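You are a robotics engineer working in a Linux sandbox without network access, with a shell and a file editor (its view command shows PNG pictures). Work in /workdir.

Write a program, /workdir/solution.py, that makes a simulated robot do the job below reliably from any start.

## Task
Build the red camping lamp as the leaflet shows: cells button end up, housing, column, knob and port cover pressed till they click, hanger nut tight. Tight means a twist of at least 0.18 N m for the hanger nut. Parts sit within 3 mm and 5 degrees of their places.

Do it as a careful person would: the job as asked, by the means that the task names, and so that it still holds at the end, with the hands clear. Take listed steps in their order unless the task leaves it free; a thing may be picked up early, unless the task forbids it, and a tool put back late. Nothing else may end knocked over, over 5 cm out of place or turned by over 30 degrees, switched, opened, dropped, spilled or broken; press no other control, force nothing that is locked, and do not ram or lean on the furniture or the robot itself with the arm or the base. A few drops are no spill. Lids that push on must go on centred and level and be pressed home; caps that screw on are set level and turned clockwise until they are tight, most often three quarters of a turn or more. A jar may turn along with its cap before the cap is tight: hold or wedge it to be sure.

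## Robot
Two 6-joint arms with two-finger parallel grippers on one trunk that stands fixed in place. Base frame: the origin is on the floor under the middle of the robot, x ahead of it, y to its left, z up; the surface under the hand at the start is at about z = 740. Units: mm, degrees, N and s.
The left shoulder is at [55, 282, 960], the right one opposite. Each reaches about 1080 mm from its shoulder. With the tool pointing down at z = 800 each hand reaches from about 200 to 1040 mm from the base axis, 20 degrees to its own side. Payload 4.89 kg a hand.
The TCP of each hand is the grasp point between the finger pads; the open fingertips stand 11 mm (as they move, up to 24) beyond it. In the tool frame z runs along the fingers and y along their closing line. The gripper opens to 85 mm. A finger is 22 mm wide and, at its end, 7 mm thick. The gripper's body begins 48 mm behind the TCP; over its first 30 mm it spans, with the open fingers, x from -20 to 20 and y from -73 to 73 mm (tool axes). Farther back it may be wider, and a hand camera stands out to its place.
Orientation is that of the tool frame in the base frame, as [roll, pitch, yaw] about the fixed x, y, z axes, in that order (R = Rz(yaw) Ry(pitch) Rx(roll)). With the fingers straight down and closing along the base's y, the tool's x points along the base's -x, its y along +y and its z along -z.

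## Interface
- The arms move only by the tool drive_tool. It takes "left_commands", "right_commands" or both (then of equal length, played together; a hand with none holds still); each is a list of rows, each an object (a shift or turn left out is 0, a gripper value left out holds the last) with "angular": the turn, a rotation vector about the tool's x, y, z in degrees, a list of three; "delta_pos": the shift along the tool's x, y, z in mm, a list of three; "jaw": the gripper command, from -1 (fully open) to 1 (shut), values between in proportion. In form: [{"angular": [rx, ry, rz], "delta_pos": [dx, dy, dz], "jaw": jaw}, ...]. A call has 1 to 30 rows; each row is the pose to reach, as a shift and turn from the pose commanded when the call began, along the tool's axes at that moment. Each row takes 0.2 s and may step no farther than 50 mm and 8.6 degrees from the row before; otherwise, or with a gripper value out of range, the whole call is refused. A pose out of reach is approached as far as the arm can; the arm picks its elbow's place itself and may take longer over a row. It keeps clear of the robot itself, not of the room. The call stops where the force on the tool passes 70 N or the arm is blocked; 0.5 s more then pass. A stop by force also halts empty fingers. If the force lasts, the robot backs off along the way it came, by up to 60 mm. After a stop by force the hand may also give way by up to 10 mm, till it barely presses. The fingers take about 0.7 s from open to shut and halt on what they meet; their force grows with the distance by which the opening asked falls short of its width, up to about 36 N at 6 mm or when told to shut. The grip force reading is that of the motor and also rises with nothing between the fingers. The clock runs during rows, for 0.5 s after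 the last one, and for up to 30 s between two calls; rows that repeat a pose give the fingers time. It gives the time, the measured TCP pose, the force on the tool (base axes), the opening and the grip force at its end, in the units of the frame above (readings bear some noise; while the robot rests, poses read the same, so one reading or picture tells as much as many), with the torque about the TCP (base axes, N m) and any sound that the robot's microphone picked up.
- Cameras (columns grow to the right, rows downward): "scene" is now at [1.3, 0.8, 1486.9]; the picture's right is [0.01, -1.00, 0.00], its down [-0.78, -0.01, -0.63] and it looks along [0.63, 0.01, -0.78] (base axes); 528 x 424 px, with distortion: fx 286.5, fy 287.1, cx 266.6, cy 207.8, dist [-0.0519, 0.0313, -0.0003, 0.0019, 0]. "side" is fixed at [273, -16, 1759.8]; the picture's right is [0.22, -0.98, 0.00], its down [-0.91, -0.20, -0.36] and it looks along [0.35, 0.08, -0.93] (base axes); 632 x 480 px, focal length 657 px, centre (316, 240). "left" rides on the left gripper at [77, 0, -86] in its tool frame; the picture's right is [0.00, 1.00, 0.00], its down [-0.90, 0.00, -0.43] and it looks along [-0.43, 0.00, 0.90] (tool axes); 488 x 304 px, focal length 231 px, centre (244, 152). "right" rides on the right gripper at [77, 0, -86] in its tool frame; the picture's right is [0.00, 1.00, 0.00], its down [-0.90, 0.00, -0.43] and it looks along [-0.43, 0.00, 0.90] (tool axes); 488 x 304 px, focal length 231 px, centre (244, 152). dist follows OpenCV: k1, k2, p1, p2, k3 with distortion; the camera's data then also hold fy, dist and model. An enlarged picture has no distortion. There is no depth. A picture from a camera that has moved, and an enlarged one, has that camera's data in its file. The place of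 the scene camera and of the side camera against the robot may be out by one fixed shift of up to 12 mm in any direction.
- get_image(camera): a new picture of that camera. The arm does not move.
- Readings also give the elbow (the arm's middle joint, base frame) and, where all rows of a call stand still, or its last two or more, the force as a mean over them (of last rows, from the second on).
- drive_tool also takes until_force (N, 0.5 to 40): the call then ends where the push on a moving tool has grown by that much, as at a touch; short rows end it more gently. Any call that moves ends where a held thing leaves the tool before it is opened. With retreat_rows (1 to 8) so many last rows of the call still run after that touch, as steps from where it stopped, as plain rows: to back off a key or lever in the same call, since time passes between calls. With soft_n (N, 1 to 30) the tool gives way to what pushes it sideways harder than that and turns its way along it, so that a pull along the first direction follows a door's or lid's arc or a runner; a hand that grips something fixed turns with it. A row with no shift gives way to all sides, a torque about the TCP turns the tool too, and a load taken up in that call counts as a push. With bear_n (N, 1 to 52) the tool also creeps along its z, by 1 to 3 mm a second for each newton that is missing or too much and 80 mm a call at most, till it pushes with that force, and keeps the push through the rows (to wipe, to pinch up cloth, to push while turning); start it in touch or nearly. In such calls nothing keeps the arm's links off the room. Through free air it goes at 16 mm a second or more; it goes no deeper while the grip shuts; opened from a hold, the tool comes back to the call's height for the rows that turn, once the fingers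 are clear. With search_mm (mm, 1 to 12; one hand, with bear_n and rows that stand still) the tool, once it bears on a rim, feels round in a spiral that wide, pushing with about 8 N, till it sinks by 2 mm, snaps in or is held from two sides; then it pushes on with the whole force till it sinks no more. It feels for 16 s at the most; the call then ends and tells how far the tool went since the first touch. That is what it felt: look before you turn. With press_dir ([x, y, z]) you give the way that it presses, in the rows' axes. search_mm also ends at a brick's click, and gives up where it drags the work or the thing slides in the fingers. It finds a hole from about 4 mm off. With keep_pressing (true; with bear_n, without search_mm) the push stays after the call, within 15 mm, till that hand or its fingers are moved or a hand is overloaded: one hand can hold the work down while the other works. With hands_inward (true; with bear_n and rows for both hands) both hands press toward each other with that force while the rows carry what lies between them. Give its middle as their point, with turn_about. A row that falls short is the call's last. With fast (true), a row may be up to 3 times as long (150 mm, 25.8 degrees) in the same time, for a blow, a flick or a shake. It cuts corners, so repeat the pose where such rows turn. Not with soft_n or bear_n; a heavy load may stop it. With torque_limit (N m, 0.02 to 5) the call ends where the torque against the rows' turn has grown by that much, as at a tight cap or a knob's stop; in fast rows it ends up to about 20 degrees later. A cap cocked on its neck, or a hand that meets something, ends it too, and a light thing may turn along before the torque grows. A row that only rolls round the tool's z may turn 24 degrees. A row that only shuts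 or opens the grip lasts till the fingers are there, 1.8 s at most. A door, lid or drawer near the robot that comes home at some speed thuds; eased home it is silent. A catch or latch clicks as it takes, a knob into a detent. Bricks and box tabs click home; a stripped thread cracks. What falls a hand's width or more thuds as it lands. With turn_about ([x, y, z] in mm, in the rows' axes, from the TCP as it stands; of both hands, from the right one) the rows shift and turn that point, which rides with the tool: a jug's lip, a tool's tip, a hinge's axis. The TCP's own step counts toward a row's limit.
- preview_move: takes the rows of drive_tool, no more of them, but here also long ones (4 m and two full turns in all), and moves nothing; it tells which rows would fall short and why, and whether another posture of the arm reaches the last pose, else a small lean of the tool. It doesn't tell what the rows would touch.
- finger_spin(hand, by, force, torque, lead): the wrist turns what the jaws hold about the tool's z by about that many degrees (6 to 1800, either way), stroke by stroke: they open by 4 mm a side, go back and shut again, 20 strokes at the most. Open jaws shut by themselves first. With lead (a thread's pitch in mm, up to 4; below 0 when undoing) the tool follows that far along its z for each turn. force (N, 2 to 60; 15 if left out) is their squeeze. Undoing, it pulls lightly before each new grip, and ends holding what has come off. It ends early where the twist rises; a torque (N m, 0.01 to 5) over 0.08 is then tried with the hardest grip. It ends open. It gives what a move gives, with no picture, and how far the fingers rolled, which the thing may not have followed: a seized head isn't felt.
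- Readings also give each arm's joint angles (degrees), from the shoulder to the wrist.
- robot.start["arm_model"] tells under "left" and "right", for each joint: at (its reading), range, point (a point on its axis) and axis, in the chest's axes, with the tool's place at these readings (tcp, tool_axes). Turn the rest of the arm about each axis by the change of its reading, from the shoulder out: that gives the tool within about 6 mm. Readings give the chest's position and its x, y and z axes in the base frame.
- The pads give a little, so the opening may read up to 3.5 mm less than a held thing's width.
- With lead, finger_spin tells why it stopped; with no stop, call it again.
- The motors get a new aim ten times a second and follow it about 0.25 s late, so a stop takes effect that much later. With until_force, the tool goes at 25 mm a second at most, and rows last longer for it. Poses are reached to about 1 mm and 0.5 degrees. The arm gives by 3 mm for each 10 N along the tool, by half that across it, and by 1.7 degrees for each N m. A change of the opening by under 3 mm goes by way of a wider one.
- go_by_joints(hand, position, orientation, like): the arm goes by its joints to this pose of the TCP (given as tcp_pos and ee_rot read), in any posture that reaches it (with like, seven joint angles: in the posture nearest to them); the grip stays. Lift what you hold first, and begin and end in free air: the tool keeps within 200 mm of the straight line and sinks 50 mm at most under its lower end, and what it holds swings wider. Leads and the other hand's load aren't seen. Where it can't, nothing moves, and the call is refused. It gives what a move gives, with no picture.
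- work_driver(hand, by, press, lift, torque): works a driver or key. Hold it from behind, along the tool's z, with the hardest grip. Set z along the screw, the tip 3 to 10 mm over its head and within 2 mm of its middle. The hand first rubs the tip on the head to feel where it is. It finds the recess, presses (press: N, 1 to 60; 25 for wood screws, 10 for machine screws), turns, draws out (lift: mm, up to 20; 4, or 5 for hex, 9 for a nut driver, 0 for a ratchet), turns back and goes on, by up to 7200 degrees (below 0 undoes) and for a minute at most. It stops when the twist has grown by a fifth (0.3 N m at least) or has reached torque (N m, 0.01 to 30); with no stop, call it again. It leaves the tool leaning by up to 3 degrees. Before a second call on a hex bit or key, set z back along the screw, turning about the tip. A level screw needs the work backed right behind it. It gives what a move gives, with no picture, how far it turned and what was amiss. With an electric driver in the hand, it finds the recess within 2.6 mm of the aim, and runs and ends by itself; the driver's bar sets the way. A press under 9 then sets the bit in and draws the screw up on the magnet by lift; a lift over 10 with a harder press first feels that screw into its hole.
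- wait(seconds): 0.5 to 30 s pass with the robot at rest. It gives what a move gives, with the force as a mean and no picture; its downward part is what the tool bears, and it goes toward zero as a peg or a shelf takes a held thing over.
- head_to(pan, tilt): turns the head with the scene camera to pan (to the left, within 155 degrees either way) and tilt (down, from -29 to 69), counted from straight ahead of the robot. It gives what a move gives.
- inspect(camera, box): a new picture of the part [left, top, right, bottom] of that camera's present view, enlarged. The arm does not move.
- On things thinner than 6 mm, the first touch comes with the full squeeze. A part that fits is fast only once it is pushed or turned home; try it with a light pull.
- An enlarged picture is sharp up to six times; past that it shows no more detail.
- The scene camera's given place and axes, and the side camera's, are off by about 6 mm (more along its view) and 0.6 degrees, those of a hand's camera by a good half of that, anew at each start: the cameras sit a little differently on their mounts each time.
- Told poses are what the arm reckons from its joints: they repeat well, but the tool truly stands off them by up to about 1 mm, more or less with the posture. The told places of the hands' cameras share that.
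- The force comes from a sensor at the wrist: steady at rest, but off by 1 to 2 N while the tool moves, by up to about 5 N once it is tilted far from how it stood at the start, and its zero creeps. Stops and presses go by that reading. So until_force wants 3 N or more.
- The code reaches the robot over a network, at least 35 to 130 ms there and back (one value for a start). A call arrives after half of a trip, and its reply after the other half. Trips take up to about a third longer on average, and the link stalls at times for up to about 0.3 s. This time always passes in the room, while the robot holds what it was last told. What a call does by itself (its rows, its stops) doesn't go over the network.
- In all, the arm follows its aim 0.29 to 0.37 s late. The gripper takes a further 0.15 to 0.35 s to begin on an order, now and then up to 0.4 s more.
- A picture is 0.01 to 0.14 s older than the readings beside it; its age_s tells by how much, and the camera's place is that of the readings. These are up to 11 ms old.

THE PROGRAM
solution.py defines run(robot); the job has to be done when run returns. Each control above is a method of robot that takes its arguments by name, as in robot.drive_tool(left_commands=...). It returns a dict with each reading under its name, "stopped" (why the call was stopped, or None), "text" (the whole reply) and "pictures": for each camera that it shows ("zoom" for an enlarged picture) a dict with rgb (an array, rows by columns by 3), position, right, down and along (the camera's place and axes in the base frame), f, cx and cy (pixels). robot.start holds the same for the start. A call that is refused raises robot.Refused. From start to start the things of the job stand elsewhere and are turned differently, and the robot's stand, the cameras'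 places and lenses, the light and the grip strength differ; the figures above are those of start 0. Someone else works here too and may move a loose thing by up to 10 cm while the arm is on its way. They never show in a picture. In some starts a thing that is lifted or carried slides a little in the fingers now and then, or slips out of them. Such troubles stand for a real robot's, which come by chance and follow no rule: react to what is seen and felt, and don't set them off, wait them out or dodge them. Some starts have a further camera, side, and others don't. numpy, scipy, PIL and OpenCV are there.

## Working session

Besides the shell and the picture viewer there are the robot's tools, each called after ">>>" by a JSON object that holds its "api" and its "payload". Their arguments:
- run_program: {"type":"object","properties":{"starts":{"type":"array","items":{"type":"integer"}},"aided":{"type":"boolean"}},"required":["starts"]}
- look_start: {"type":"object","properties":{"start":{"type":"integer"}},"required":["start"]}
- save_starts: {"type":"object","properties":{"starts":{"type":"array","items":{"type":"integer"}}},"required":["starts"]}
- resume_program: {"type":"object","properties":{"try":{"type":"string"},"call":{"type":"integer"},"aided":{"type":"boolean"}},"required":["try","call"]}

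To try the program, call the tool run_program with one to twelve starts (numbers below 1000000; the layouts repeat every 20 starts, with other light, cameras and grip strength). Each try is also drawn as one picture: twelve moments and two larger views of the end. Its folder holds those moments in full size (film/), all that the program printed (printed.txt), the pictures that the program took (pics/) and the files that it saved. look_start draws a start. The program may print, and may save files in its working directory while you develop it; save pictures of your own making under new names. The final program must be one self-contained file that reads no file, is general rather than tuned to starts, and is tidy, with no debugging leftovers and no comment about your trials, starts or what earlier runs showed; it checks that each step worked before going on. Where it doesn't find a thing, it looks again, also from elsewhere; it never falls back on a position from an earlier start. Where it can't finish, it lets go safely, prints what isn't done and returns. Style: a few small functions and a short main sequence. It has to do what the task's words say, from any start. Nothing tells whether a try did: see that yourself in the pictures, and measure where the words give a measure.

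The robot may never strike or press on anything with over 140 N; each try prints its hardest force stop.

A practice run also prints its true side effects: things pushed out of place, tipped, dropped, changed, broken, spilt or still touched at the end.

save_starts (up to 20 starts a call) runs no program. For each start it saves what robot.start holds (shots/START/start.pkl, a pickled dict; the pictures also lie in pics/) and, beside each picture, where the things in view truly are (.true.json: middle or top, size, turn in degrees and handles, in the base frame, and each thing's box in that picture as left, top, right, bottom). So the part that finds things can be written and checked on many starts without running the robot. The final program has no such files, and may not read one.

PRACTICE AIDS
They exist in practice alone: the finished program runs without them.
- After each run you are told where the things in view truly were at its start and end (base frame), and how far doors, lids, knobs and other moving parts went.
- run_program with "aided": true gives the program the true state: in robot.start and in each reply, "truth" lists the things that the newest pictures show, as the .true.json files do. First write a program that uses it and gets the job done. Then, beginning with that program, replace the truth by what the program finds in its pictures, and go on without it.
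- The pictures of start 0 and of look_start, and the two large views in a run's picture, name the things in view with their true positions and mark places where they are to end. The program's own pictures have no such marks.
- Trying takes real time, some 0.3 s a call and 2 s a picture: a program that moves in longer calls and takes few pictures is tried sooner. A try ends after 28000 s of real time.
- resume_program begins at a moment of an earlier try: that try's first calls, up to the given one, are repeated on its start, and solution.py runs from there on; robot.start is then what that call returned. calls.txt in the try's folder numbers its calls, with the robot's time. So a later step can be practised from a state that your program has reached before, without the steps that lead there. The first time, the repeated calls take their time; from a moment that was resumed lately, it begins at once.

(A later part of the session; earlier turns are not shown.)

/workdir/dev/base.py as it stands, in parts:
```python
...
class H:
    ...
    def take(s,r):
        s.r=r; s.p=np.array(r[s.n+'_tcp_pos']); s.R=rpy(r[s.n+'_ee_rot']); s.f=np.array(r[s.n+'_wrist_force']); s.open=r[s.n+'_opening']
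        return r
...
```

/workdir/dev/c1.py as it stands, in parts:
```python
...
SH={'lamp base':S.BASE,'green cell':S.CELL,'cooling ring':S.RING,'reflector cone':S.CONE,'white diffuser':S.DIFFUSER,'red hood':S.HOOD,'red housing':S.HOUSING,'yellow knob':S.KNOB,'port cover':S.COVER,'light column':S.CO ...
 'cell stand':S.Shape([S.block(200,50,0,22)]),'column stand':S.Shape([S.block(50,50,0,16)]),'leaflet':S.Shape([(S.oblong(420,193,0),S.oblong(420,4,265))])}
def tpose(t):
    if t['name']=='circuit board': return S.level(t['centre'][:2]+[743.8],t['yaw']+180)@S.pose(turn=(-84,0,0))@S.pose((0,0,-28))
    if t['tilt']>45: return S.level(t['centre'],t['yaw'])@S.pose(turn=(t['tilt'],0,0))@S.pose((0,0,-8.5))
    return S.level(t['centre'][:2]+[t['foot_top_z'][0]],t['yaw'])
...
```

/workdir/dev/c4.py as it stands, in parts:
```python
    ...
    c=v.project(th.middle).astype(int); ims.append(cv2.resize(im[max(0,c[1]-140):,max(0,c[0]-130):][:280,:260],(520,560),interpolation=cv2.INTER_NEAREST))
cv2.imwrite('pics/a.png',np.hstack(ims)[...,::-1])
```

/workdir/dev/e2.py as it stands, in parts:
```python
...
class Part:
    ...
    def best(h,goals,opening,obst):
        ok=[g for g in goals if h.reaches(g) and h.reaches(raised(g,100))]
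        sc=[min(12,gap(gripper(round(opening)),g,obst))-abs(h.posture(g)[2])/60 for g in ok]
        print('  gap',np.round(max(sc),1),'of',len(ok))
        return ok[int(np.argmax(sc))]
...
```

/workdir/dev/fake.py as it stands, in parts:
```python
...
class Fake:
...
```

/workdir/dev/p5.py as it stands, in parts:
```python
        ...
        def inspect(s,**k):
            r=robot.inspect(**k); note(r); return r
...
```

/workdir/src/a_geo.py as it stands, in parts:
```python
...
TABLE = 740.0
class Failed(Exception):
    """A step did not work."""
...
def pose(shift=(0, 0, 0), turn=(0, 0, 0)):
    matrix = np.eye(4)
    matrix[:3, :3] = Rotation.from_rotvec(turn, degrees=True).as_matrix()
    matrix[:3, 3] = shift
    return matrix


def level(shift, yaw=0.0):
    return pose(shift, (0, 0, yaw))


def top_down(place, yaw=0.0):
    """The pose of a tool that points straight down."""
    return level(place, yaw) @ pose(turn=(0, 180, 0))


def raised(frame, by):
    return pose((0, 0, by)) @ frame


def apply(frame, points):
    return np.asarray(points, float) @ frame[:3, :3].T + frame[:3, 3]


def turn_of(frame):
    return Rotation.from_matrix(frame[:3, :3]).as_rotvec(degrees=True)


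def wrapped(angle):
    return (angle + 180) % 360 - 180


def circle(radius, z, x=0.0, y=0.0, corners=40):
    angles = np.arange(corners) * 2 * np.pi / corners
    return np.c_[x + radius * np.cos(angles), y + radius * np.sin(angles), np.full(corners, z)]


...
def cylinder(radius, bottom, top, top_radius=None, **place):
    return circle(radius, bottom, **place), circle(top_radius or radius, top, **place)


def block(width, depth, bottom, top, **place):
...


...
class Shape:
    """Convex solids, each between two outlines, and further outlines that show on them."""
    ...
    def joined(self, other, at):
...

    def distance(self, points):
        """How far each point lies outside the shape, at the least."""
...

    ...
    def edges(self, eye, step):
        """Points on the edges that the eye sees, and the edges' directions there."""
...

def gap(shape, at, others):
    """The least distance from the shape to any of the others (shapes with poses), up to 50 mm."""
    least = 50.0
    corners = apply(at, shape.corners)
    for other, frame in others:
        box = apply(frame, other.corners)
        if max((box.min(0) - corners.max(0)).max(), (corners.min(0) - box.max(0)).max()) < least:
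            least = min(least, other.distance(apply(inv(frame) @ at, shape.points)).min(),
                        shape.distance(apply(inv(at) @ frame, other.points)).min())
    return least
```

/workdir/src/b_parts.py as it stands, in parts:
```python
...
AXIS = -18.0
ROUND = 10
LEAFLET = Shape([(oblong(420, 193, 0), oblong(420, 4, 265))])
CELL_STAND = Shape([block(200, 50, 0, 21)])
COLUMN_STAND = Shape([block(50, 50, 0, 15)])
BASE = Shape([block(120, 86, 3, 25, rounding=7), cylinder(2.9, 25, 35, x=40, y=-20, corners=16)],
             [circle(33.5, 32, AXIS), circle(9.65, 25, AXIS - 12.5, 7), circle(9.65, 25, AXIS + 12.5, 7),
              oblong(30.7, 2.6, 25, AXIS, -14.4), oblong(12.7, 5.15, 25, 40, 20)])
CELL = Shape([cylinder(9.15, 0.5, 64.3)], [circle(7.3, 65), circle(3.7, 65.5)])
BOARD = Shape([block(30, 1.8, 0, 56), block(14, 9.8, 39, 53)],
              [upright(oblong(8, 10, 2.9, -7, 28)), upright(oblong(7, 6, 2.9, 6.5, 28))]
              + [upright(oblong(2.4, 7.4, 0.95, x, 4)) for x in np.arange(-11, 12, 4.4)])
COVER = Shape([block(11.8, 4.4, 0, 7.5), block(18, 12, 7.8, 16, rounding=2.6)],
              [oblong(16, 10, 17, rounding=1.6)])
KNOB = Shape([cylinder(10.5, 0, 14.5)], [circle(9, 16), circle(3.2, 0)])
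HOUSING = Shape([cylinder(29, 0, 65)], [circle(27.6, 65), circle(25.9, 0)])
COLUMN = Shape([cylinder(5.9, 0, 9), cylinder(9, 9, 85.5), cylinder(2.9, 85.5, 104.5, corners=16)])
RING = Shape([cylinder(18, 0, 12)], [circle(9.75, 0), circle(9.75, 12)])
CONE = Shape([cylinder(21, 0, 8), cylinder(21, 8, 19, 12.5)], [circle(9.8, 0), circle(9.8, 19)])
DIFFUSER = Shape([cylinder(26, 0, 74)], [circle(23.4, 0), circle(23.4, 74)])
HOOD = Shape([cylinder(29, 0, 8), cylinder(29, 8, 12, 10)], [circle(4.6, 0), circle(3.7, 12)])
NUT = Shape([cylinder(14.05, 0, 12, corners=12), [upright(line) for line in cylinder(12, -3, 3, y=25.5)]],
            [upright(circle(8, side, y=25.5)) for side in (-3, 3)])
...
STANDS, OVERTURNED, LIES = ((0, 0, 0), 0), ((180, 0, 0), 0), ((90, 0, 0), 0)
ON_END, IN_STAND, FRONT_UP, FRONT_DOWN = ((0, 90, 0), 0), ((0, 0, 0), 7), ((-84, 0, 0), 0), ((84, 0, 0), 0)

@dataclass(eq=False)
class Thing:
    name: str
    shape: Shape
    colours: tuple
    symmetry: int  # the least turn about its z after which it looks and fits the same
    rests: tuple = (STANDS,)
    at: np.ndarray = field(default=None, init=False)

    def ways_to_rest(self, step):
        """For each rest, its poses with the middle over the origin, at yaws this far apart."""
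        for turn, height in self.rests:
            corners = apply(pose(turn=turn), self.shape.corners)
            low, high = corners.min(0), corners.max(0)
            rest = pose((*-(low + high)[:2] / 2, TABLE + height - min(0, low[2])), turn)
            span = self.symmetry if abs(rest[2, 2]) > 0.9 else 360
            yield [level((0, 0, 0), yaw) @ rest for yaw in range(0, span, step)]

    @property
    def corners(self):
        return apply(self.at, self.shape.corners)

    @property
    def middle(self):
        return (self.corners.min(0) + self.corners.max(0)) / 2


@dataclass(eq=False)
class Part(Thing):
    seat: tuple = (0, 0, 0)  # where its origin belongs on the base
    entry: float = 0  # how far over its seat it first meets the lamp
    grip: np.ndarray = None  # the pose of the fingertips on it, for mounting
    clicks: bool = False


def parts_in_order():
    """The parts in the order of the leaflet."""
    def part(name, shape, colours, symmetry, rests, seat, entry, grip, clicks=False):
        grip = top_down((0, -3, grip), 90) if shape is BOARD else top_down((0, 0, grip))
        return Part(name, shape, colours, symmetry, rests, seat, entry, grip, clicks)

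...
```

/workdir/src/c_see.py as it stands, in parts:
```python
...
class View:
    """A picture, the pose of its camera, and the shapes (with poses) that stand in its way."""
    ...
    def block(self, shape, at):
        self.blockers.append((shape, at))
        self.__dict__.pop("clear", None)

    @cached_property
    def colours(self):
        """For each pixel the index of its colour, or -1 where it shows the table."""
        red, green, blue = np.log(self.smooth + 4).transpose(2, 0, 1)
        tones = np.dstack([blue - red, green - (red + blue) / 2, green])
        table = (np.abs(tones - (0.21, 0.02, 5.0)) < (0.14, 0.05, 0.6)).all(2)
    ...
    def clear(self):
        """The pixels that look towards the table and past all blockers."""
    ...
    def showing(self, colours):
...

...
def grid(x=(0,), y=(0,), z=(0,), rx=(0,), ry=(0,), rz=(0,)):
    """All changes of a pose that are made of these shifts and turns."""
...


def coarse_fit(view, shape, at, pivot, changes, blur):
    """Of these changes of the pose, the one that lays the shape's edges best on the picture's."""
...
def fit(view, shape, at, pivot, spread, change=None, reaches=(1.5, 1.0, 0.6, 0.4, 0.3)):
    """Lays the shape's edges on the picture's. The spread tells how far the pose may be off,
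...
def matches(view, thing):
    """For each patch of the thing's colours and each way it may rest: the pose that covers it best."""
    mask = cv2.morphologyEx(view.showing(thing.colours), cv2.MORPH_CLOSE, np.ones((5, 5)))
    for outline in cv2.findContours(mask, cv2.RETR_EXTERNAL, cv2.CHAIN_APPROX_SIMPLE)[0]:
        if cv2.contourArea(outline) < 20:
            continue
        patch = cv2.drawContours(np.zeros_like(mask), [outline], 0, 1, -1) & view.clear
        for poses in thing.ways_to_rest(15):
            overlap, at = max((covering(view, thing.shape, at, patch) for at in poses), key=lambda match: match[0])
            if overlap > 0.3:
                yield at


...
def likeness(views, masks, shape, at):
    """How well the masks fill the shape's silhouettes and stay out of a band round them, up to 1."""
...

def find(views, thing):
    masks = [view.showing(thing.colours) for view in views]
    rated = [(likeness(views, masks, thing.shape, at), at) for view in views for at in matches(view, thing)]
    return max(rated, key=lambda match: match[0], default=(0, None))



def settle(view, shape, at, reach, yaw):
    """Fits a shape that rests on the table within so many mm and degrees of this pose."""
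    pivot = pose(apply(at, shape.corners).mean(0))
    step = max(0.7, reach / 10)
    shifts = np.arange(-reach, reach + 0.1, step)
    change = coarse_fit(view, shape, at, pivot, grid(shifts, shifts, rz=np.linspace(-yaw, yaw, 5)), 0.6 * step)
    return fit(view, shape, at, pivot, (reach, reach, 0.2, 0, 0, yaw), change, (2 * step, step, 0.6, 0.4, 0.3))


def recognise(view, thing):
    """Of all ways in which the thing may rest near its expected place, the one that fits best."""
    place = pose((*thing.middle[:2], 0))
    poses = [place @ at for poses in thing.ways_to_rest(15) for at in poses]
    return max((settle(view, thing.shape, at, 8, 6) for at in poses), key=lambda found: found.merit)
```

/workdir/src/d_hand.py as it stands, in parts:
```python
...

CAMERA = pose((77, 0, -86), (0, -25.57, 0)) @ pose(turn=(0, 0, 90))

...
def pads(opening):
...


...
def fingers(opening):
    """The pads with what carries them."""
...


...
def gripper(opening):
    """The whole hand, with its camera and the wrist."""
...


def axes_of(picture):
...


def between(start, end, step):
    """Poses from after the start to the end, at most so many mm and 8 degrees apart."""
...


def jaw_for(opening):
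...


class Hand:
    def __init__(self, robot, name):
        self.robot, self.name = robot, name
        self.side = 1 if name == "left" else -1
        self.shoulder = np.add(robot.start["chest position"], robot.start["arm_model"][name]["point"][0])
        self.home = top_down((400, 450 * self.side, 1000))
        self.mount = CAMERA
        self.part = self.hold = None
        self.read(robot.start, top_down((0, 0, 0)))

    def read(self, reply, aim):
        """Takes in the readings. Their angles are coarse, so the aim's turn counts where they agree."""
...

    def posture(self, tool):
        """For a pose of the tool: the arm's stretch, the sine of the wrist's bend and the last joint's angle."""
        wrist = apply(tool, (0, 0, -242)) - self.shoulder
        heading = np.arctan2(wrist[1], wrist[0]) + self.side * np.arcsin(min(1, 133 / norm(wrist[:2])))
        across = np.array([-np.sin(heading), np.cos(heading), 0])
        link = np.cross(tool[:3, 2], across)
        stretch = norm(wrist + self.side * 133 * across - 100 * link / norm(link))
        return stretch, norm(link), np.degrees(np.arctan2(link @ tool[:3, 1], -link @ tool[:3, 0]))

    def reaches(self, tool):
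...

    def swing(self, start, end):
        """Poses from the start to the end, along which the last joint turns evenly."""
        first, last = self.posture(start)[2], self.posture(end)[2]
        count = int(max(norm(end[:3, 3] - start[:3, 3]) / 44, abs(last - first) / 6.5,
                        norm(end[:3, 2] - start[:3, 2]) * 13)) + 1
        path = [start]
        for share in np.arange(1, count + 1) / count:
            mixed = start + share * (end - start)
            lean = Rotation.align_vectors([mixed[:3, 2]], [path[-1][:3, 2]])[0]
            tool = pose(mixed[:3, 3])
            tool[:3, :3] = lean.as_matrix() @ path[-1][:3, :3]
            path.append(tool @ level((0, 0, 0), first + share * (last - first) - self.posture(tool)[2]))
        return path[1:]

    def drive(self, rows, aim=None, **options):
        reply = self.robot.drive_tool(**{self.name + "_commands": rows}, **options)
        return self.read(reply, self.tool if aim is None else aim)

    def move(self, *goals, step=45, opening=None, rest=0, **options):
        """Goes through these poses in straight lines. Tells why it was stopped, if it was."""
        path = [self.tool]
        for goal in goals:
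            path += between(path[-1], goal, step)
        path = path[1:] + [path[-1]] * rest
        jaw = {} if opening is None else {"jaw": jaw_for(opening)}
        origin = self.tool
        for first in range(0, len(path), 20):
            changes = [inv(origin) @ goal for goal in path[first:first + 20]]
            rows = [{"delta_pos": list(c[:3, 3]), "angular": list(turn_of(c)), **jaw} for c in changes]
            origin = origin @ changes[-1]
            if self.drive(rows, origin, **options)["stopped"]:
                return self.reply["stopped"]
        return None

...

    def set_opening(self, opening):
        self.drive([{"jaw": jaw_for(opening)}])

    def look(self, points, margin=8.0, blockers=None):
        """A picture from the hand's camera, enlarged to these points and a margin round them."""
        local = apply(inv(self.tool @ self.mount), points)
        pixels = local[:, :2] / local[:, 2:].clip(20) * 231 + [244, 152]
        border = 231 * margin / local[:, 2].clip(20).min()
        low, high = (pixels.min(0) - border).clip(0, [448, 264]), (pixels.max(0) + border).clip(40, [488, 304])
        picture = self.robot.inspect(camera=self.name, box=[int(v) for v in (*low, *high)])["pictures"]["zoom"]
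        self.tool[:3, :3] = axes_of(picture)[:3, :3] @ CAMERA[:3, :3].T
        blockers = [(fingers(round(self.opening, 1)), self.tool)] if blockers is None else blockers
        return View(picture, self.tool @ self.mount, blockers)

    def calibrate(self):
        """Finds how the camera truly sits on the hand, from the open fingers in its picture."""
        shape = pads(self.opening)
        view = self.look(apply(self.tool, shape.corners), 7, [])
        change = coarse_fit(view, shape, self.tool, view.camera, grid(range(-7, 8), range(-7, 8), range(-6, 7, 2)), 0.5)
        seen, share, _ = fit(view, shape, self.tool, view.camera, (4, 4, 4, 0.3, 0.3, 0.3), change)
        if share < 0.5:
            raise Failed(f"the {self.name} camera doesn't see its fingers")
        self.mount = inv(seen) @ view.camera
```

```bash
cd /workdir && grep -h -E "STEP|down|press|open" runs/008_start0/printed.txt runs/010_start0/printed.txt runs/011_start0/printed.txt runs/013_start0/printed.txt| cut -c1-130; cat runs/015_start0/printed.txt | cut -c1-170 | head -50
```

```text
STEP 0 green cell
   down foot [-30.54   7.5    4.71] F [-0.2  0.2  0.9] [-0.05, -0.09, 0.02] 18.3 t 28.4 stopped in row 8 (left hand): the force on
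   press 8 foot [-30.65   7.6    4.61] F [-1.3  1.   8.2] [0.04, 0.13, 0.01] 18.3 t 30.3 
   open foot [-30.77   7.61   4.61] F [-0.1  0.4  0.2] [-0.05, -0.01, 0.01] 26.0 t 32.1 
STEP 1 green cell
   down foot [-5.63  7.04  4.77] F [-0.2  0.1  0.8] [-0.01, -0.02, 0.0] 18.3 t 52.5 stopped in row 8 (left hand): the force on the
   press 8 foot [-5.58  7.09  4.67] F [-0.5  1.3  7.8] [-0.02, -0.09, 0.0] 18.3 t 54.4 
   open foot [-5.58  7.09  4.67] F [-0.2  0.4  0.1] [-0.05, -0.03, 0.0] 26.0 t 56.0 
STEP 2 circuit board
   down foot [-18.39 -14.26   8.62] F [-1.2 -2.6  1.7] [-0.04, 0.06, 0.02] 30.0 t 101.8 
   press 6 foot [-18.34 -14.28   8.51] F [-1.1 -1.7  6.7] [-0.03, 0.16, 0.02] 30.0 t 103.7 
   press 12 foot [-18.32 -14.12   8.52] F [-2.7 -2.4 12.9] [-0.09, 0.18, 0.01] 30.0 t 105.6 
   open foot [-18.32 -14.12   8.62] F [ 0.1 -0.5 -0.1] [0.07, 0.0, 0.01] 37.7 t 107.8 
STEP 3 port cover
   down foot [40.13 19.92 18.83] F [-0.4  0.6  1.3] [-0.06, -0.1, 0.0] 12.0 t 136.0 heard: snap | stopped in row 5 (left hand): th
   press 6 foot [40.13 19.92 18.83] F [-1.5  1.2  7.3] [0.04, 0.01, 0.0] 12.0 t 138.0 
   press 12 foot [40.09 20.11 18.83] F [-3.   1.7 11.8] [0.07, -0.01, 0.0] 12.0 t 139.9 
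   press 20 foot [40.09 20.11 18.83] F [-5.1  3.5 20.3] [0.08, 0.06, 0.0] 12.0 t 141.8 
   press 30 foot [39.98 20.17 18.43] F [-4.8  4.7 28.9] [0.11, 0.02, 0.01] 12.0 t 143.7 
   open foot [40.02 20.03 18.43] F [-1.1  0.1 -0.3] [-0.01, -0.16, 0.01] 18.8 t 145.5 
STEP 4 yellow knob
   down foot [ 40.32 -20.73  36.5 ] F [-1.6  0.6 -1.2] [-0.08, -0.02, 0.0] 20.9 t 165.0 stopped in row 3 (left hand): the force on
   press 6 foot [ 40.59 -20.99  27.9 ] F [-3.5  1.   5.2] [0.07, 0.29, 0.02] 20.9 t 166.9 heard: snap
   press 12 foot [ 40.51 -20.98  27.9 ] F [-5.4  2.4 11.9] [0.03, 0.25, 0.02] 20.9 t 168.8 
   press 20 foot [ 40.43 -20.81  27.9 ] F [-7.8  3.7 20.1] [0.11, 0.24, 0.02] 20.9 t 170.8 
   press 30 foot [ 40.45 -20.68  27.8 ] F [-9.9  5.7 28.7] [0.04, 0.29, 0.03] 20.9 t 172.7 
   open foot [ 40.36 -20.72  27.9 ] F [-0.1  0.7  0. ] [-0.1, -0.01, 0.01] 28.4 t 174.9 
STEP 5 red housing
   down foot [-18.45  -0.54  25.93] F [ 0.3  1.7 -0.9] [-0.07, -0.07, 0.01] 58.0 t 207.9 heard: snap | stopped in row 15 (left han
   press 6 foot [-18.4   -0.45  25.93] F [-0.6  2.4  3.8] [-0.06, 0.1, 0.0] 58.0 t 209.8 
   press 12 foot [-18.4   -0.45  25.93] F [-3.2  3.7 12.6] [-0.07, 0.09, 0.0] 58.0 t 211.7 
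   press 20 foot [-18.49  -0.41  25.93] F [-4.4  4.4 18.6] [-0.03, 0.19, 0.0] 58.0 t 213.6 
   open foot [-18.4   -0.45  25.93] F [0.1 0.9 0. ] [-0.11, 0.02, 0.01] 65.2 t 216.3 
STEP 6 light column
   down foot [-17.66   0.19  76.43] F [ 0.7  0.5 -0.7] [0.07, -0.05, 0.01] 18.1 t 241.2 heard: snap | stopped in row 5 (right hand
   press 6 foot [-1.798e+01  2.000e-02  7.623e+01] F [-0.2 -0.7  4.9] [0.04, 0.06, 0.0] 18.1 t 243.2 
   press 12 foot [-1.807e+01  7.000e-02  7.623e+01] F [-1.5 -1.7 12.6] [0.0, 0.16, 0.01] 18.1 t 245.1 
   press 20 foot [-1.820e+01  3.000e-02  7.623e+01] F [-2.9 -2.3 18.2] [-0.03, 0.17, 0.0] 18.1 t 247.0 
   open foot [-1.807e+01  7.000e-02  7.623e+01] F [ 0.3 -0.3  0.1] [0.04, 0.02, 0.0] 25.6 t 248.8 
STEP 7 cooling ring
   down foot [-17.47  -1.92 161.83] F [ 0.1 -0.2  1.2] [0.05, 0.05, 0.01] 36.0 t 280.0 stopped in row 9 (left hand): the force on 
   open foot [-17.43  -1.83 161.73] F [ 0.3 -0.2  0.3] [0.04, 0.05, 0.01] 42.8 t 281.3 
STEP 8 reflector cone
   down foot [-17.98   1.01 173.44] F [-0.4 -0.4 -0.2] [0.07, -0.07, 0.0] 40.5 t 307.4 stopped in row 6 (right hand): the force on
   open foot [-1.8240e+01  1.2000e-01  1.7364e+02] F [-0.4 -0.1 -0.1] [0.01, -0.07, 0.0] 47.6 t 308.7 
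STEP 9 white diffuser
   down foot [-18.05   0.52  86.63] F [ 0.4 -0.1  1.5] [0.11, 0.1, 0.01] 51.9 t 335.2 stopped in row 8 (right hand): the force on 
   press 6 foot [-18.14   0.57  86.63] F [-0.5 -1.5  7. ] [0.17, 0.13, 0.02] 51.9 t 337.2 
   open foot [-18.1    0.44  86.63] F [ 0.  -0.3  0.3] [0.04, 0.0, 0.01] 58.8 t 338.9 
STEP 10 red hood
    if abs(h.opening-p.width)>1.5: raise Failed('grip')
STEP 11 hanger nut
  set down [ 560.78 -329.36  740.73] [ 0.   0.1 29.8]
   down foot [-1.7710e+01  1.1000e-01  1.7977e+02] F [0.  0.1 1.4] [0.0, -0.01, 0.02] 27.6 t 425.8 stopped in row 4 (right hand): 
   press 5 foot [-1.7760e+01  3.0000e-02  1.7977e+02] F [-0.6  0.   5. ] [-0.06, 0.0, 0.01] 27.6 t 427.7 
shut [657.1   7.2 942.1] roll -164 F [ 0.1 -0.9  0.3] [0.09, -0.01, 0.0] 28.0 t 547.5 
turn [656.7   7.  942. ] roll -14 F [-3.2 -3.3 13.7] [-0.13, -0.11, 0.03] 28.0 t 550.2 
turn [656.8   8.2 940.9] roll 136 F [-1.8  0.  13.3] [0.14, -0.09, 0.03] 28.0 t 552.5 
[('lamp base', [639.0, 0.0, 758.0], -155.0), ('red hood', [656.0, 7.0, 907.0], 125.0), ('hanger nut', [656.0, 7.0, 932.0], -22.0)]
shut [657.    7.  937.1] roll -164 F [-0.5 -0.1  8.5] [-0.03, -0.02, 0.03] 27.2 t 560.0 
step [657.1   7.1 937.1] roll -154 F [-1.2 -1.2 14.3] [-0.02, 0.03, 0.02] 27.2 t 561.4 
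step [657.2   7.  937. ] roll -145 F [-2.8 -1.9 15.8] [0.14, -0.18, 0.05] 27.2 t 562.7 
step [657.2   6.7 937.1] roll -134 F [-2.4 -2.  16.2] [0.04, 0.03, 0.03] 27.2 t 564.0 
step [657.1   6.6 937.1] roll -124 F [-2.8 -2.1 16.7] [0.0, 0.0, 0.04] 27.2 t 565.4 
step [657.2   6.4 937.3] roll -114 F [-2.8 -1.9 14.3] [0.04, -0.2, 0.05] 27.2 t 566.7 
step [657.1   6.3 937.3] roll -104 F [-2.6 -2.3 15.8] [0.03, -0.16, 0.07] 27.2 t 568.0 
[('lamp base', [639.0, 0.0, 758.0], -155.0), ('red hood', [657.0, 7.0, 907.0], -32.0), ('hanger nut', [656.0, 7.0, 932.0], -81.0)]
step [656.9   6.2 937.3] roll -95 F [-2.9 -2.6 15. ] [0.05, 0.03, 0.05] 27.2 t 569.4 
step [656.8   6.2 937.3] roll -85 F [-3.3 -2.3 14.2] [0.03, -0.05, 0.05] 27.2 t 570.8 
step [657.1   6.5 937.4] roll -75 F [-2.2 -3.5 14.1] [-0.05, -0.16, 0.05] 27.6 t 572.1 
step [656.7   6.5 937.4] roll -64 F [-2. -4. 15.] [0.03, -0.13, 0.05] 27.6 t 573.4 
step [656.7   6.4 937.4] roll -55 F [-3.  -1.9 16.4] [-0.02, -0.17, 0.11] 27.6 t 574.8 
step [656.7   8.2 937.1] roll -45 F [-1.4  1.9 14. ] [0.03, -0.27, 0.2] 27.6 t 576.1 
[('lamp base', [640.0, 3.0, 758.0], -159.0), ('red hood', [657.0, 10.0, 907.0], -81.0), ('hanger nut', [657.0, 9.0, 932.0], -140.0)]
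step [657.1   8.5 937.2] roll -35 F [-1.6  3.1 13.7] [0.12, -0.15, 0.25] 27.2 t 577.7 
step [657.1   9.4 937.1] roll -25 F [-5.2  0.7 39.2] [0.03, 0.16, 0.58] 27.6 t 579.0 
step [657.1   9.9 937.2] roll -15 F [-5.5  1.6 39. ] [0.22, 0.02, 0.58] 27.6 t 580.3 
step [657.5  10.8 937. ] roll -5 F [-2.6  5.9 39.5] [0.03, -0.03, 0.65] 27.2 t 581.7 
step [657.7  11.3 936.9] roll 5 F [-1.9  6.3 39.8] [0.05, -0.09, 0.72] 27.2 t 583.0 
step [658.   11.1 937.1] roll 14 F [-1.5  7.1 40.1] [0.04, -0.07, 0.79] 27.6 t 584.3 
[('lamp base', [642.0, 8.0, 758.0], -165.0), ('red hood', [660.0, 12.0, 907.0], -90.0), ('hanger nut', [660.0, 12.0, 932.0], -178.0)]
step [657.7  11.4 937.1] roll 25 F [-2.2  6.9 40.2] [0.08, -0.1, 0.72] 28.0 t 585.7 
step [658.5  11.5 937.1] roll 35 F [-1.2  8.4 41.8] [-0.02, -0.12, 0.53] 28.0 t 587.1 
step [658.9  11.4 937.2] roll 45 F [ 0.4  8.1 41.5] [-0.02, 0.0, 0.55] 27.2 t 588.4 
step [659.3  11.5 937.2] roll 55 F [ 4.   7.8 40.6] [-0.03, -0.01, 0.63] 27.6 t 589.7 
step [661.6   8.8 937. ] roll 65 F [ 8.8  3.8 40.6] [-0.23, 0.02, 0.72] 27.2 t 591.0 
step [662.3   7.2 937. ] roll 75 F [ 9.3 -0.5 39. ] [-0.2, 0.08, 0.74] 28.0 t 592.4 
[('lamp base', [643.0, 6.0, 758.0], -168.0), ('red hood', [661.0, 10.0, 907.0], -93.0), ('hanger nut', [661.0, 10.0, 932.0], 170.0)]
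step [661.9   5.1 937. ] roll 85 F [ 7.3 -5.9 39.6] [-0.18, 0.13, 0.59] 28.0 t 593.8 
step [661.    5.5 937. ] roll 95 F [ 5.1 -5.4 40. ] [-0.13, 0.1, 0.35] 27.2 t 595.2 
step [660.6   5.3 937.1] roll 104 F [ 3.9 -8.6 39.8] [-0.13, 0.21, 0.7] 27.6 t 596.5 
step [658.1   6.5 937. ] roll 114 F [-2.3 -5.8 41.1] [0.11, 0.15, 0.77] 27.6 t 597.9 
[('lamp base', [640.0, 8.0, 758.0], -174.0), ('red hood', [658.0, 10.0, 907.0], -99.0), ('hanger nut', [658.0, 10.0, 932.0], 164.0)]
```

```bash
cd /workdir
python3 - <<'E'
p='src/b_parts.py'; s=open(p).read()
s=s.replace("HOUSING = Shape([cylinder(29, 0, 65)], [circle(27.6, 65), circle(25.9, 0)])","HOUSING = Shape([cylinder(29, 0, 65)], [circle(27.6, 65)])")
s=s.replace("COLUMN = Shape([cylinder(5.9, 0, 9), cylinder(9, 9, 85.5), cylinder(2.9, 85.5, 104.5, corners=16)])",
"COLUMN = Shape([cylinder(5.9, 0, 9), cylinder(8.95, 9, 84.2), cylinder(2.9, 84.2, 104.5, corners=16)],\n               [circle(8.2, 85)])")
s=s.replace("ROUND = 10\n","ROUND = 15\n")
a=s.index("@dataclass(eq=False)\nclass Thing")
s=s[:a]+'''@dataclass(eq=False)
class Thing:
    name: str
    shape: Shape
    colours: tuple
    symmetry: int  # the least turn about its z after which it looks the same
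    rests: tuple  # the likeliest first
    at: np.ndarray = field(default=None, init=False)

    @property
    def corners(self):
        return apply(self.at, self.shape.corners)

    @property
    def middle(self):
        return (self.corners.min(0) + self.corners.max(0)) / 2

    def ways_to_rest(self):
        """For each rest, its poses at all yaws, with the middle over the origin."""
        for turn, height in self.rests:
            corners = apply(pose(turn=turn), self.shape.corners)
            low, high = corners.min(0), corners.max(0)
            rest = pose((*-(low + high)[:2] / 2, TABLE + height - min(0, low[2])), turn)
            yield [at @ rest for at in yaws(15, self.symmetry if abs(rest[2, 2]) > 0.9 else 360)]


@dataclass(eq=False)
class Part(Thing):
    seat: tuple  # where its origin belongs on the base
    entry: float  # how far over its seat it first meets the lamp
    grip: float  # how far over its origin the fingertips hold it for mounting
    clicks: bool = False

    @property
    def turns(self):
        """The turns about its z in which it can be gripped and mounted."""
        return yaws(ROUND if self.shape is NUT else self.symmetry)


def parts_in_order():
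    """The parts in the order of the leaflet."""
    tumbles = (STANDS, OVERTURNED, LIES)
    return [
        Part("first cell", CELL, ("green",), ROUND, tumbles, (AXIS - 12.5, 7, 5.5), 19.5, 48),
        Part("second cell", CELL, ("green",), ROUND, tumbles, (AXIS + 12.5, 7, 5.5), 19.5, 48),
        Part("board", BOARD, ("blue",), 360, (FRONT_UP, FRONT_DOWN), (AXIS, -14.4, 9.5), 15.5, 40),
        Part("port cover", COVER, ("pale", "dark"), 180, (*tumbles, ON_END), (40, 20, 19), 6, 10, clicks=True),
        Part("knob", KNOB, ("yellow",), ROUND, tumbles, (40, -20, 26), 10, 8, clicks=True),
        Part("housing", HOUSING, ("red",), ROUND, tumbles, (AXIS, 0, 26.3), 48, 42, clicks=True),
        Part("column", COLUMN, ("pale",), ROUND, (IN_STAND, STANDS, LIES), (AXIS, 0, 77.3), 9, 58, clicks=True),
        Part("ring", RING, ("dark",), ROUND, (STANDS, LIES), (AXIS, 0, 86.2), 96, 4),
        Part("cone", CONE, ("pale", "dark"), ROUND, (STANDS, OVERTURNED), (AXIS, 0, 98.2), 84, 2),
        Part("diffuser", DIFFUSER, ("pale",), ROUND, (STANDS, LIES), (AXIS, 0, 86.2), 96, 52),
        Part("hood", HOOD, ("red",), ROUND, (STANDS, OVERTURNED), (AXIS, 0, 161), 21, 2),
        Part("nut", NUT, ("dark",), 180, (STANDS, LIES, ON_END), (AXIS, 0, 179.8), 3, 3),
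    ]

'''
open(p,'w').write(s)

p='src/a_geo.py'; s=open(p).read()
s=s.replace('''def top_down(''','''def yaws(step, span=360):
    return [level((0, 0, 0), yaw) for yaw in range(0, span, step)]


def top_down(''')
s=s.replace('''def wrapped(angle):
    return (angle + 180) % 360 - 180
''','''def apart(first, second):
    """The distance and the angle between two poses."""
    change = inv(first) @ second
    return np.array([norm(change[:3, 3]), norm(turn_of(change))])


def heading(vector):
    return np.degrees(np.arctan2(vector[1], vector[0]))
''')
a=s.index("def gap(")
s=s[:a]+'''def crowding(shape, at, others, room=15.0):
    """A cost for coming nearer to the others (shapes with poses) than this; infinite where they touch."""
    cost = 0.0
    corners = apply(at, shape.corners)
    for other, frame in others:
        box = apply(frame, other.corners)
        if max((box.min(0) - corners.max(0)).max(), (corners.min(0) - box.max(0)).max()) < room:
            gap = min(room, other.distance(apply(inv(frame) @ at, shape.points)).min(),
                      shape.distance(apply(inv(at) @ frame, other.points)).min())
            cost += (room / gap - 1) if gap > 1 else np.inf
    return cost


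def cheapest(options, cost):
    """The option with the least cost, or None if all costs are infinite."""
    rated = [(cost(option), option) for option in options]
    least, option = min(rated, key=lambda pair: pair[0], default=(np.inf, None))
    return option if least < np.inf else None

'''
open(p,'w').write(s)

p='src/c_see.py'; s=open(p).read()
s=s.replace("thing.ways_to_rest(15):\n            overlap","thing.ways_to_rest():\n            overlap")
a=s.index("def find(views")
s=s[:a]+'''def find(views, thing):
    """The pose in which the thing fits its colours in all views best, or None."""
    masks = [view.showing(thing.colours) for view in views]
    rated = [(likeness(views, masks, thing.shape, at), at) for view in views for at in matches(view, thing)]
    score, at = max(rated, key=lambda match: match[0], default=(0, None))
    return at if score > 0.2 else None


def settle(view, shape, at, reach, yaw):
    """Fits a shape that rests on the table within so many mm and degrees of this pose."""
    pivot = pose(apply(at, shape.corners).mean(0))
    step = max(0.7, reach / 10)
    shifts = np.arange(-reach, reach + 0.1, step)
    change = coarse_fit(view, shape, at, pivot, grid(shifts, shifts, rz=np.linspace(-yaw, yaw, 5)), 0.6 * step)
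    return fit(view, shape, at, pivot, (reach, reach, 0.2, 0, 0, yaw), change, (2 * step, step, 0.6, 0.4, 0.3))


def recognise(view, thing):
    """Of all ways in which the thing may rest near its expected place, the one that fits best."""
    place = pose((*thing.middle[:2], 0))
    fits = [max((settle(view, thing.shape, place @ at, 8, 6 * (len(poses) > 1)) for at in poses),
                key=lambda found: found.merit) for poses in thing.ways_to_rest()]
    return max(fits, key=lambda found: found.merit * (1.3 if found is fits[0] else 1))

'''
open(p,'w').write(s)

p='src/d_hand.py'; s=open(p).read()
a=s.index("    def look(self"); b=s.index("    def calibrate")
s=s[:a]+'''    def picture(self, box):
        """An enlarged picture from the hand's camera."""
        picture = self.robot.inspect(camera=self.name, box=[int(side) for side in box])["pictures"]["zoom"]
        self.tool[:3, :3] = axes_of(picture)[:3, :3] @ CAMERA[:3, :3].T
        return View(picture, self.tool @ self.mount, [(fingers(round(self.opening, 1)), self.tool.copy())])

    def look(self, points, margin, blockers=()):
        """A picture of these points and a margin round them."""
        local = apply(inv(self.tool @ self.mount), points)
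        pixels = local[:, :2] / local[:, 2:].clip(20) * 231 + [244, 152]
        border = 231 * margin / local[:, 2].clip(20).min()
        view = self.picture([*(pixels.min(0) - border).clip(0, [448, 264]),
                             *(pixels.max(0) + border).clip(40, [488, 304])])
        view.blockers += blockers
        return view

'''+s[b:]
s=s.replace('''        view = self.look(apply(self.tool, shape.corners), 7, [])
''','''        view = self.look(apply(self.tool, shape.corners), 7)
        view.blockers.clear()
''')
s=s.replace('''    def posture(self, tool):''','''    @property
    def held(self):
        """The pose of the part in the hand."""
        return self.tool @ self.hold

    @property
    def bulk(self):
        """The shape of the hand with what it holds."""
        shape = gripper(round(self.opening))
        return shape.joined(self.part.shape, self.hold) if self.part else shape

    def posture(self, tool):''')
s=s.replace('''    def swing(self''','''    def effort(self, tool):
        """A cost for the turn of the last joint to this pose; infinite where it is out of reach."""
        roll = self.posture(tool)[2]
        return abs(roll) / 150 + abs(roll - self.posture(self.tool)[2]) / 300 if self.reaches(tool) else np.inf

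    def swing(self''')
a=s.index("    def move(self"); b=s.index("    def set_opening")
s=s[:a]+'''    def move(self, *goals, step=45, opening=None, **options):
        """Goes through these poses in straight lines. Only a touch that was asked for may stop it."""
        path = [self.tool]
        for goal in goals:
            path += between(path[-1], goal, step)
        path = path[1:] + [path[-1]]
        jaw = {} if opening is None else {"jaw": jaw_for(opening)}
        origin = self.tool
        for first in range(0, len(path), 20):
            changes = [inv(origin) @ goal for goal in path[first:first + 20]]
            rows = [{"delta_pos": list(change[:3, 3]), "angular": list(turn_of(change)), **jaw} for change in changes]
            origin = origin @ changes[-1]
            if self.drive(rows, origin, **options)["stopped"]:
                if "until_force" in options:
                    return
                raise Failed(self.reply["stopped"])

    def feel(self, goal):
        """Goes slowly to the goal or to a touch."""
        self.move(goal, step=4, until_force=4)

'''+s[b:]
s=s.replace('''        return self.read(reply, self.tool if aim is None else aim)
''','''        self.read(reply, self.tool if aim is None else aim)
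        if self.part and self.opening < self.width - 5:
            part, self.part = self.part, None
            raise Failed(f"the {part.name} slipped out")
        return reply
''')
s=s.replace("self.part = self.hold = None","self.part = self.hold = self.width = None")
s=s.replace('''    def picture(self, box):''','''    def take(self, part, at, width):
        """Shuts the fingers on the part at this pose."""
        self.set_opening(0)
        if not width - 4 < self.opening < width + 2:
            self.set_opening(width + CLEARANCE)
            raise Failed(f"the fingers missed the {part.name}")
        self.part, self.hold, self.width = part, inv(self.tool) @ at, width

    def let_go(self, top):
        """Opens the fingers a little and lifts them over this height."""
        self.part = None
        self.set_opening(self.opening + CLEARANCE)
        lowest = apply(self.tool, pads(self.opening).corners)[:, 2].min()
        self.move(raised(self.tool, max(0, top + 15 - lowest)), step=15)

    def picture(self, box):''')
s=s.replace("CAMERA = pose(","CLEARANCE = 9.0  # by how much the open fingers are wider than a part\nCAMERA = pose(")
open(p,'w').write(s)
E
cat > src/e_bench.py <<'E'
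# ---------------------------------------------------------------- the table

class Bench:
    """The two hands, and what is known of the things on the table."""

    def __init__(self, robot):
        self.hands = Hand(robot, "left"), Hand(robot, "right")
        self.leaflet = Thing("leaflet", LEAFLET, ("pale",), 180, (STANDS,))
        self.lamp = Thing("base", BASE, ("dark",), 360, (STANDS,))
        self.parts = parts_in_order()
        self.things = [self.leaflet, self.lamp, Thing("cell stand", CELL_STAND, ("brown",), 180, (STANDS,)),
                       Thing("column stand", COLUMN_STAND, ("brown",), 90, (STANDS,))]
        self.things += sorted(self.parts, key=lambda part: (len(part.colours), -np.ptp(part.shape.corners, axis=0).prod()))

    def other(self, hand):
        return self.hands[hand is self.hands[0]]

    def holder(self, part):
        return next((hand for hand in self.hands if hand.part is part), None)

    def obstacles(self, *but):
        return [(thing.shape, thing.at) for thing in self.things
                if thing.at is not None and thing not in but and not self.holder(thing)]

    def overhead(self, hand, tool, shape):
        """The tool's pose when lifted over all but the leaflet, and drawn in as far as the reach requires."""
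        top = max([TABLE + 110] + [apply(at, other.corners)[:, 2].max() for other, at in self.obstacles(self.leaflet)])
        tool = raised(tool, max(0, top + 25 - apply(tool, shape.corners)[:, 2].min()))
        inward = (hand.shoulder - tool[:3, 3]) * [1, 1, 0]
        poses = [pose(inward * pull / norm(inward)) @ tool for pull in range(0, 200, 20)]
        return next(filter(hand.reaches, poses), tool)

    def travel(self, hand, goal, opening=None):
        """Goes up, across and down to the goal, well clear of everything."""
        shape, other = hand.bulk, self.other(hand)
        obstacles = self.obstacles() + [(other.bulk, other.tool)]
        start, end = self.overhead(hand, hand.tool, shape), self.overhead(hand, goal, shape)
        detours = [top_down((x, y * hand.side, max(start[2, 3], end[2, 3]))) for x, y in ((480, 150), (600, 400))]
        routes = [hand.swing(start, end)] + [hand.swing(start, via) + hand.swing(via, end) for via in detours]
        route = cheapest(routes, lambda route: sum(
            0.05 + crowding(shape, tool, obstacles, 22) if hand.reaches(tool) else np.inf for tool in route))
        if route is None:
            raise Failed(f"the {hand.name} hand finds no free way")
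        hand.move(start, *route, goal, opening=opening)

    def park(self, hand):
        if apart(hand.tool, hand.home)[0] > 20:
            self.travel(hand, hand.home)

    def visit(self, hand, goal, opening=None):
        """Travels to the goal with the other hand out of the way."""
        self.park(self.other(hand))
        self.travel(hand, goal, opening)

    def sweep(self, yaw):
        """Pictures of the whole table from high up."""
        views = []
        for hand in self.hands:
            for x, y in ((470, 400), (620, 400), (760, 400), (760, 130), (620, 130), (470, 130)):
                station = top_down((x, y * hand.side, 1040), yaw)
                if hand.reaches(station) and not hand.part:
                    self.visit(hand, station, 85)
                    views.append(hand.picture((50, 0, 438, 242)))
        return views

    def survey(self, *wanted):
        """Finds the things on the table, looking from other sides while a wanted one is missing."""
        views = []
        for yaw in (0, 110, -110):
            views += self.sweep(yaw)
            for view in views:
                view.unblock()
            for thing in self.things:
                if not self.holder(thing):
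                    self.spot(views, thing)
            missing = [thing.name for thing in wanted if thing.at is None]
            if not missing:
                return
        raise Failed("not found: " + ", ".join(missing))

    def spot(self, views, thing):
        """Finds the thing, and keeps others from being sought in its place."""
        thing.at = find(views, thing)
        if thing.at is not None:
            if not isinstance(thing, Part):
                view = max(views, key=lambda view: len(view.edges(thing.shape, thing.at)[0]))
                thing.at = settle(view, thing.shape, thing.at, 15, 8).at
            for view in views:
                view.block(thing.shape, thing.at)

    def examine(self, hand, thing):
        """Finds from close by how the thing rests."""
        found = recognise(hand.look(thing.corners, 14, self.obstacles(thing)), thing)
        if found.share < 0.55:
            raise Failed(f"the {thing.name} is not where it was")
        thing.at = cheapest([found.at @ turn for turn in yaws(thing.symmetry)], lambda at: apart(at, thing.at)[1])

    def add(self, part, at):
        """Takes the part at this pose as a piece of the lamp."""
        self.things.remove(part)
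        self.lamp.shape = self.lamp.shape.joined(part.shape, inv(self.lamp.at) @ at)
        self.lamp.colours += part.colours

E
python3 - <<'E'
p='/workdir/src/c_see.py'; s=open(p).read()
s=s.replace('''        self.__dict__.pop("clear", None)
''','''        self.__dict__.pop("clear", None)

    def unblock(self):
        """Keeps the first blocker only: the fingers."""
        del self.blockers[1:]
        self.__dict__.pop("clear", None)
''')
open(p,'w').write(s)
E
cat > mk.sh <<'E'
#!/bin/bash
# mk.sh final | mk.sh [experiment.py key=value ...]
if [ "$1" = final ]; then cat src/[a-g]_*.py > solution.py; else
f=${1:-/dev/null}; shift
cat src/[a-g]_*.py src/x_dev.py $f > solution.py
for kv in "$@"; do sed -i "s/__${kv%%=*}__/${kv#*=}/g" solution.py; done; fi
python3 -c "import solution"
E
./mk.sh
cat > dev/c2.py <<'E'
import sys,time; sys.path[:0]=['/workdir/dev','/workdir']
import data,numpy as np,cv2,fake
from solution import *
from c1 import tpose
sets=data.sets()
TN={'base':'lamp base','first cell':'green cell','second cell':'green cell','board':'circuit board','knob':'yellow knob','housing':'red housing','column':'light column','ring':'cooling ring','cone':'reflector cone','diffuser':'white diffuser','hood':'red hood','nut':'hanger nut'}
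if __name__=='__main__':
  for s in map(int,sys.argv[1:]):
    d=sets[s]; t0=time.time(); b=Bench(fake.Fake())
    views=[View(p,p['camera'],[(fingers(85),p['tool'])]) for p in d['views'] if p['tag']=='sv']
    line=[]
    for th in b.things:
        b.spot(views,th)
        if th.at is None: line.append(th.name+' NONE'); continue
        mid=th.corners.mean(0)
        t=min((t for t in d['truth'] if t['name']==TN.get(th.name,th.name)),key=lambda t:norm(apply(tpose(t),th.shape.corners).mean(0)-mid))
        T=tpose(t); e=norm((apply(T,th.shape.corners).mean(0)-mid)[:2]); tilt=th.at[2,2]-T[2,2]
        sym=min(th.symmetry,180); dy=0 if sym==ROUND or abs(tilt)>.3 else (turn_of(th.at@inv(T))[2]+sym/2)%sym-sym/2
        if e>2.5 or abs(tilt)>.3 or abs(dy)>(8 if isinstance(th,Part) else 2): line.append(f"{th.name} e{e:.0f}"+('!' if abs(tilt)>.3 else '')+(f' y{dy:.0f}' if abs(dy)>2 else ''))
    print(s,f'{time.time()-t0:.0f}s',' | '.join(line),flush=True)
E
python3 dev/c2.py $(seq 20 2 38) > /tmp/o1 2>&1 & python3 dev/c2.py $(seq 21 2 39) > /tmp/o2 2>&1; wait; sort /tmp/o1 /tmp/o2
```

```text
20 11s leaflet e12 | base e39 | housing e1! | first cell e1! | second cell e4! | knob e0!
21 13s leaflet e169 y90 | base e39 | housing e0! | diffuser e687! | column e314! | first cell e3 | board e17 y-5 | knob e2! | port cover e1!
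22 12s leaflet e8 y2 | housing e3! | diffuser e122! | column e222! | first cell e6! | second cell e6! | board e3 | knob e1! | cone e1003! | port cover e183!
23 11s leaflet e60 | base e40 | housing e0! | first cell e2! | second cell e1! | knob e1! | cone e1062 | port cover e2!
24 12s leaflet e174 y-90 | base e40 | housing e2! | diffuser e575! | hood e1! | second cell e2! | board e16 | knob e1! | port cover e0 y9
25 11s leaflet e4 y-2 | housing e0! | hood e2! | first cell e3! | board e16 y3 | knob e1!
26 13s leaflet e178 y-86 | base e39 | housing e2! | second cell e1! | knob e0! | port cover e1!
27 13s leaflet e181 y-84 | diffuser e446! | second cell e6! | knob e1! | cone e612!
28 11s leaflet e9 y5 | base e40 | hood e1! | column e186! | first cell e0! | knob e0! | cone e4
29 10s leaflet e12 | base e39 | housing e1! | diffuser e751! | first cell e1! | second cell e4! | board e4 y4 | knob e2! | cone e556! | port cover e1 y-11
30 7s leaflet e13 | base e39 | column e507! | second cell e2! | board e3 | knob e3! | port cover e2 y24
31 8s leaflet e156 y90 | housing e1! | diffuser e155! | first cell e2! | board e5 | knob e3! | cone e4
32 8s leaflet e11 | base e40 | housing e1! | diffuser e304! | column e309! | nut e2 y22 | second cell e7! | knob e1! | port cover e1 y-10
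33 7s leaflet e9 | base e38 | column stand e3 | housing e2! | column e3 | first cell e2! | second cell e7! | board e16 y-5 | knob e2! | cone e3 | port cover e7 y20
34 6s leaflet e3 | base e39 | housing e1! | column NONE | first cell e0! | knob e2!
35 7s leaflet e6 y3 | column stand e3 | diffuser e327! | first cell e2! | second cell e7! | board e16 y6 | knob e1! | cone e345 | port cover e1 y18
36 7s leaflet e165 y90 | base e40 | diffuser e380! | nut e2 y13 | second cell e5! | knob e3! | port cover e1 y18
37 6s leaflet e4 | base e40 | cell stand e3 | column stand e3 | housing e1! | hood e2! | first cell e7! | second cell e8! | knob e3!
38 6s leaflet e4 | base e41 | hood e1! | nut e1 y-9 | second cell e7 | board e3 y3 | knob e2! | port cover e2!
39 7s leaflet e5 | housing e3! | hood e1! | nut e2 y13 | board e4 y-6 | ring e3 | knob e1! | port cover e2!
```

```bash
cd /workdir && cat > dev/c6.py <<'E'
import sys,time; sys.path[:0]=['/workdir/dev','/workdir']
import data,numpy as np,cv2,fake
from solution import *
from c1 import tpose
sets=data.sets()
s=int(sys.argv[1]); d=sets[s]; b=Bench(fake.Fake())
views=[View(p,p['camera'],[(fingers(85),p['tool'])]) for p in d['views'] if p['tag']=='sv']
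T=tpose([t for t in d['truth'] if t['name']=='leaflet'][0])
pal=np.array([(0,0,0),(255,255,255),(0,200,0),(0,0,255),(255,0,0),(255,255,0),(160,90,20),(120,140,160)],np.uint8)
ims=[]
for v in views[1:3]+views[5:7]:
    a=np.ascontiguousarray(v.rgb.astype(np.uint8)); l=(pal[v.colours]*(v.clear[...,None]*.5+.5)).astype(np.uint8)
    for u in v.edges(LEAFLET,T)[1]: cv2.circle(a,tuple(np.round(u).astype(int)),1,(0,255,0),-1)
    ims.append(np.vstack([a,l]))
cv2.imwrite('pics/a.png',np.hstack(ims)[...,::-1])
E
python3 dev/c6.py 31
```

```text
(no output)
```

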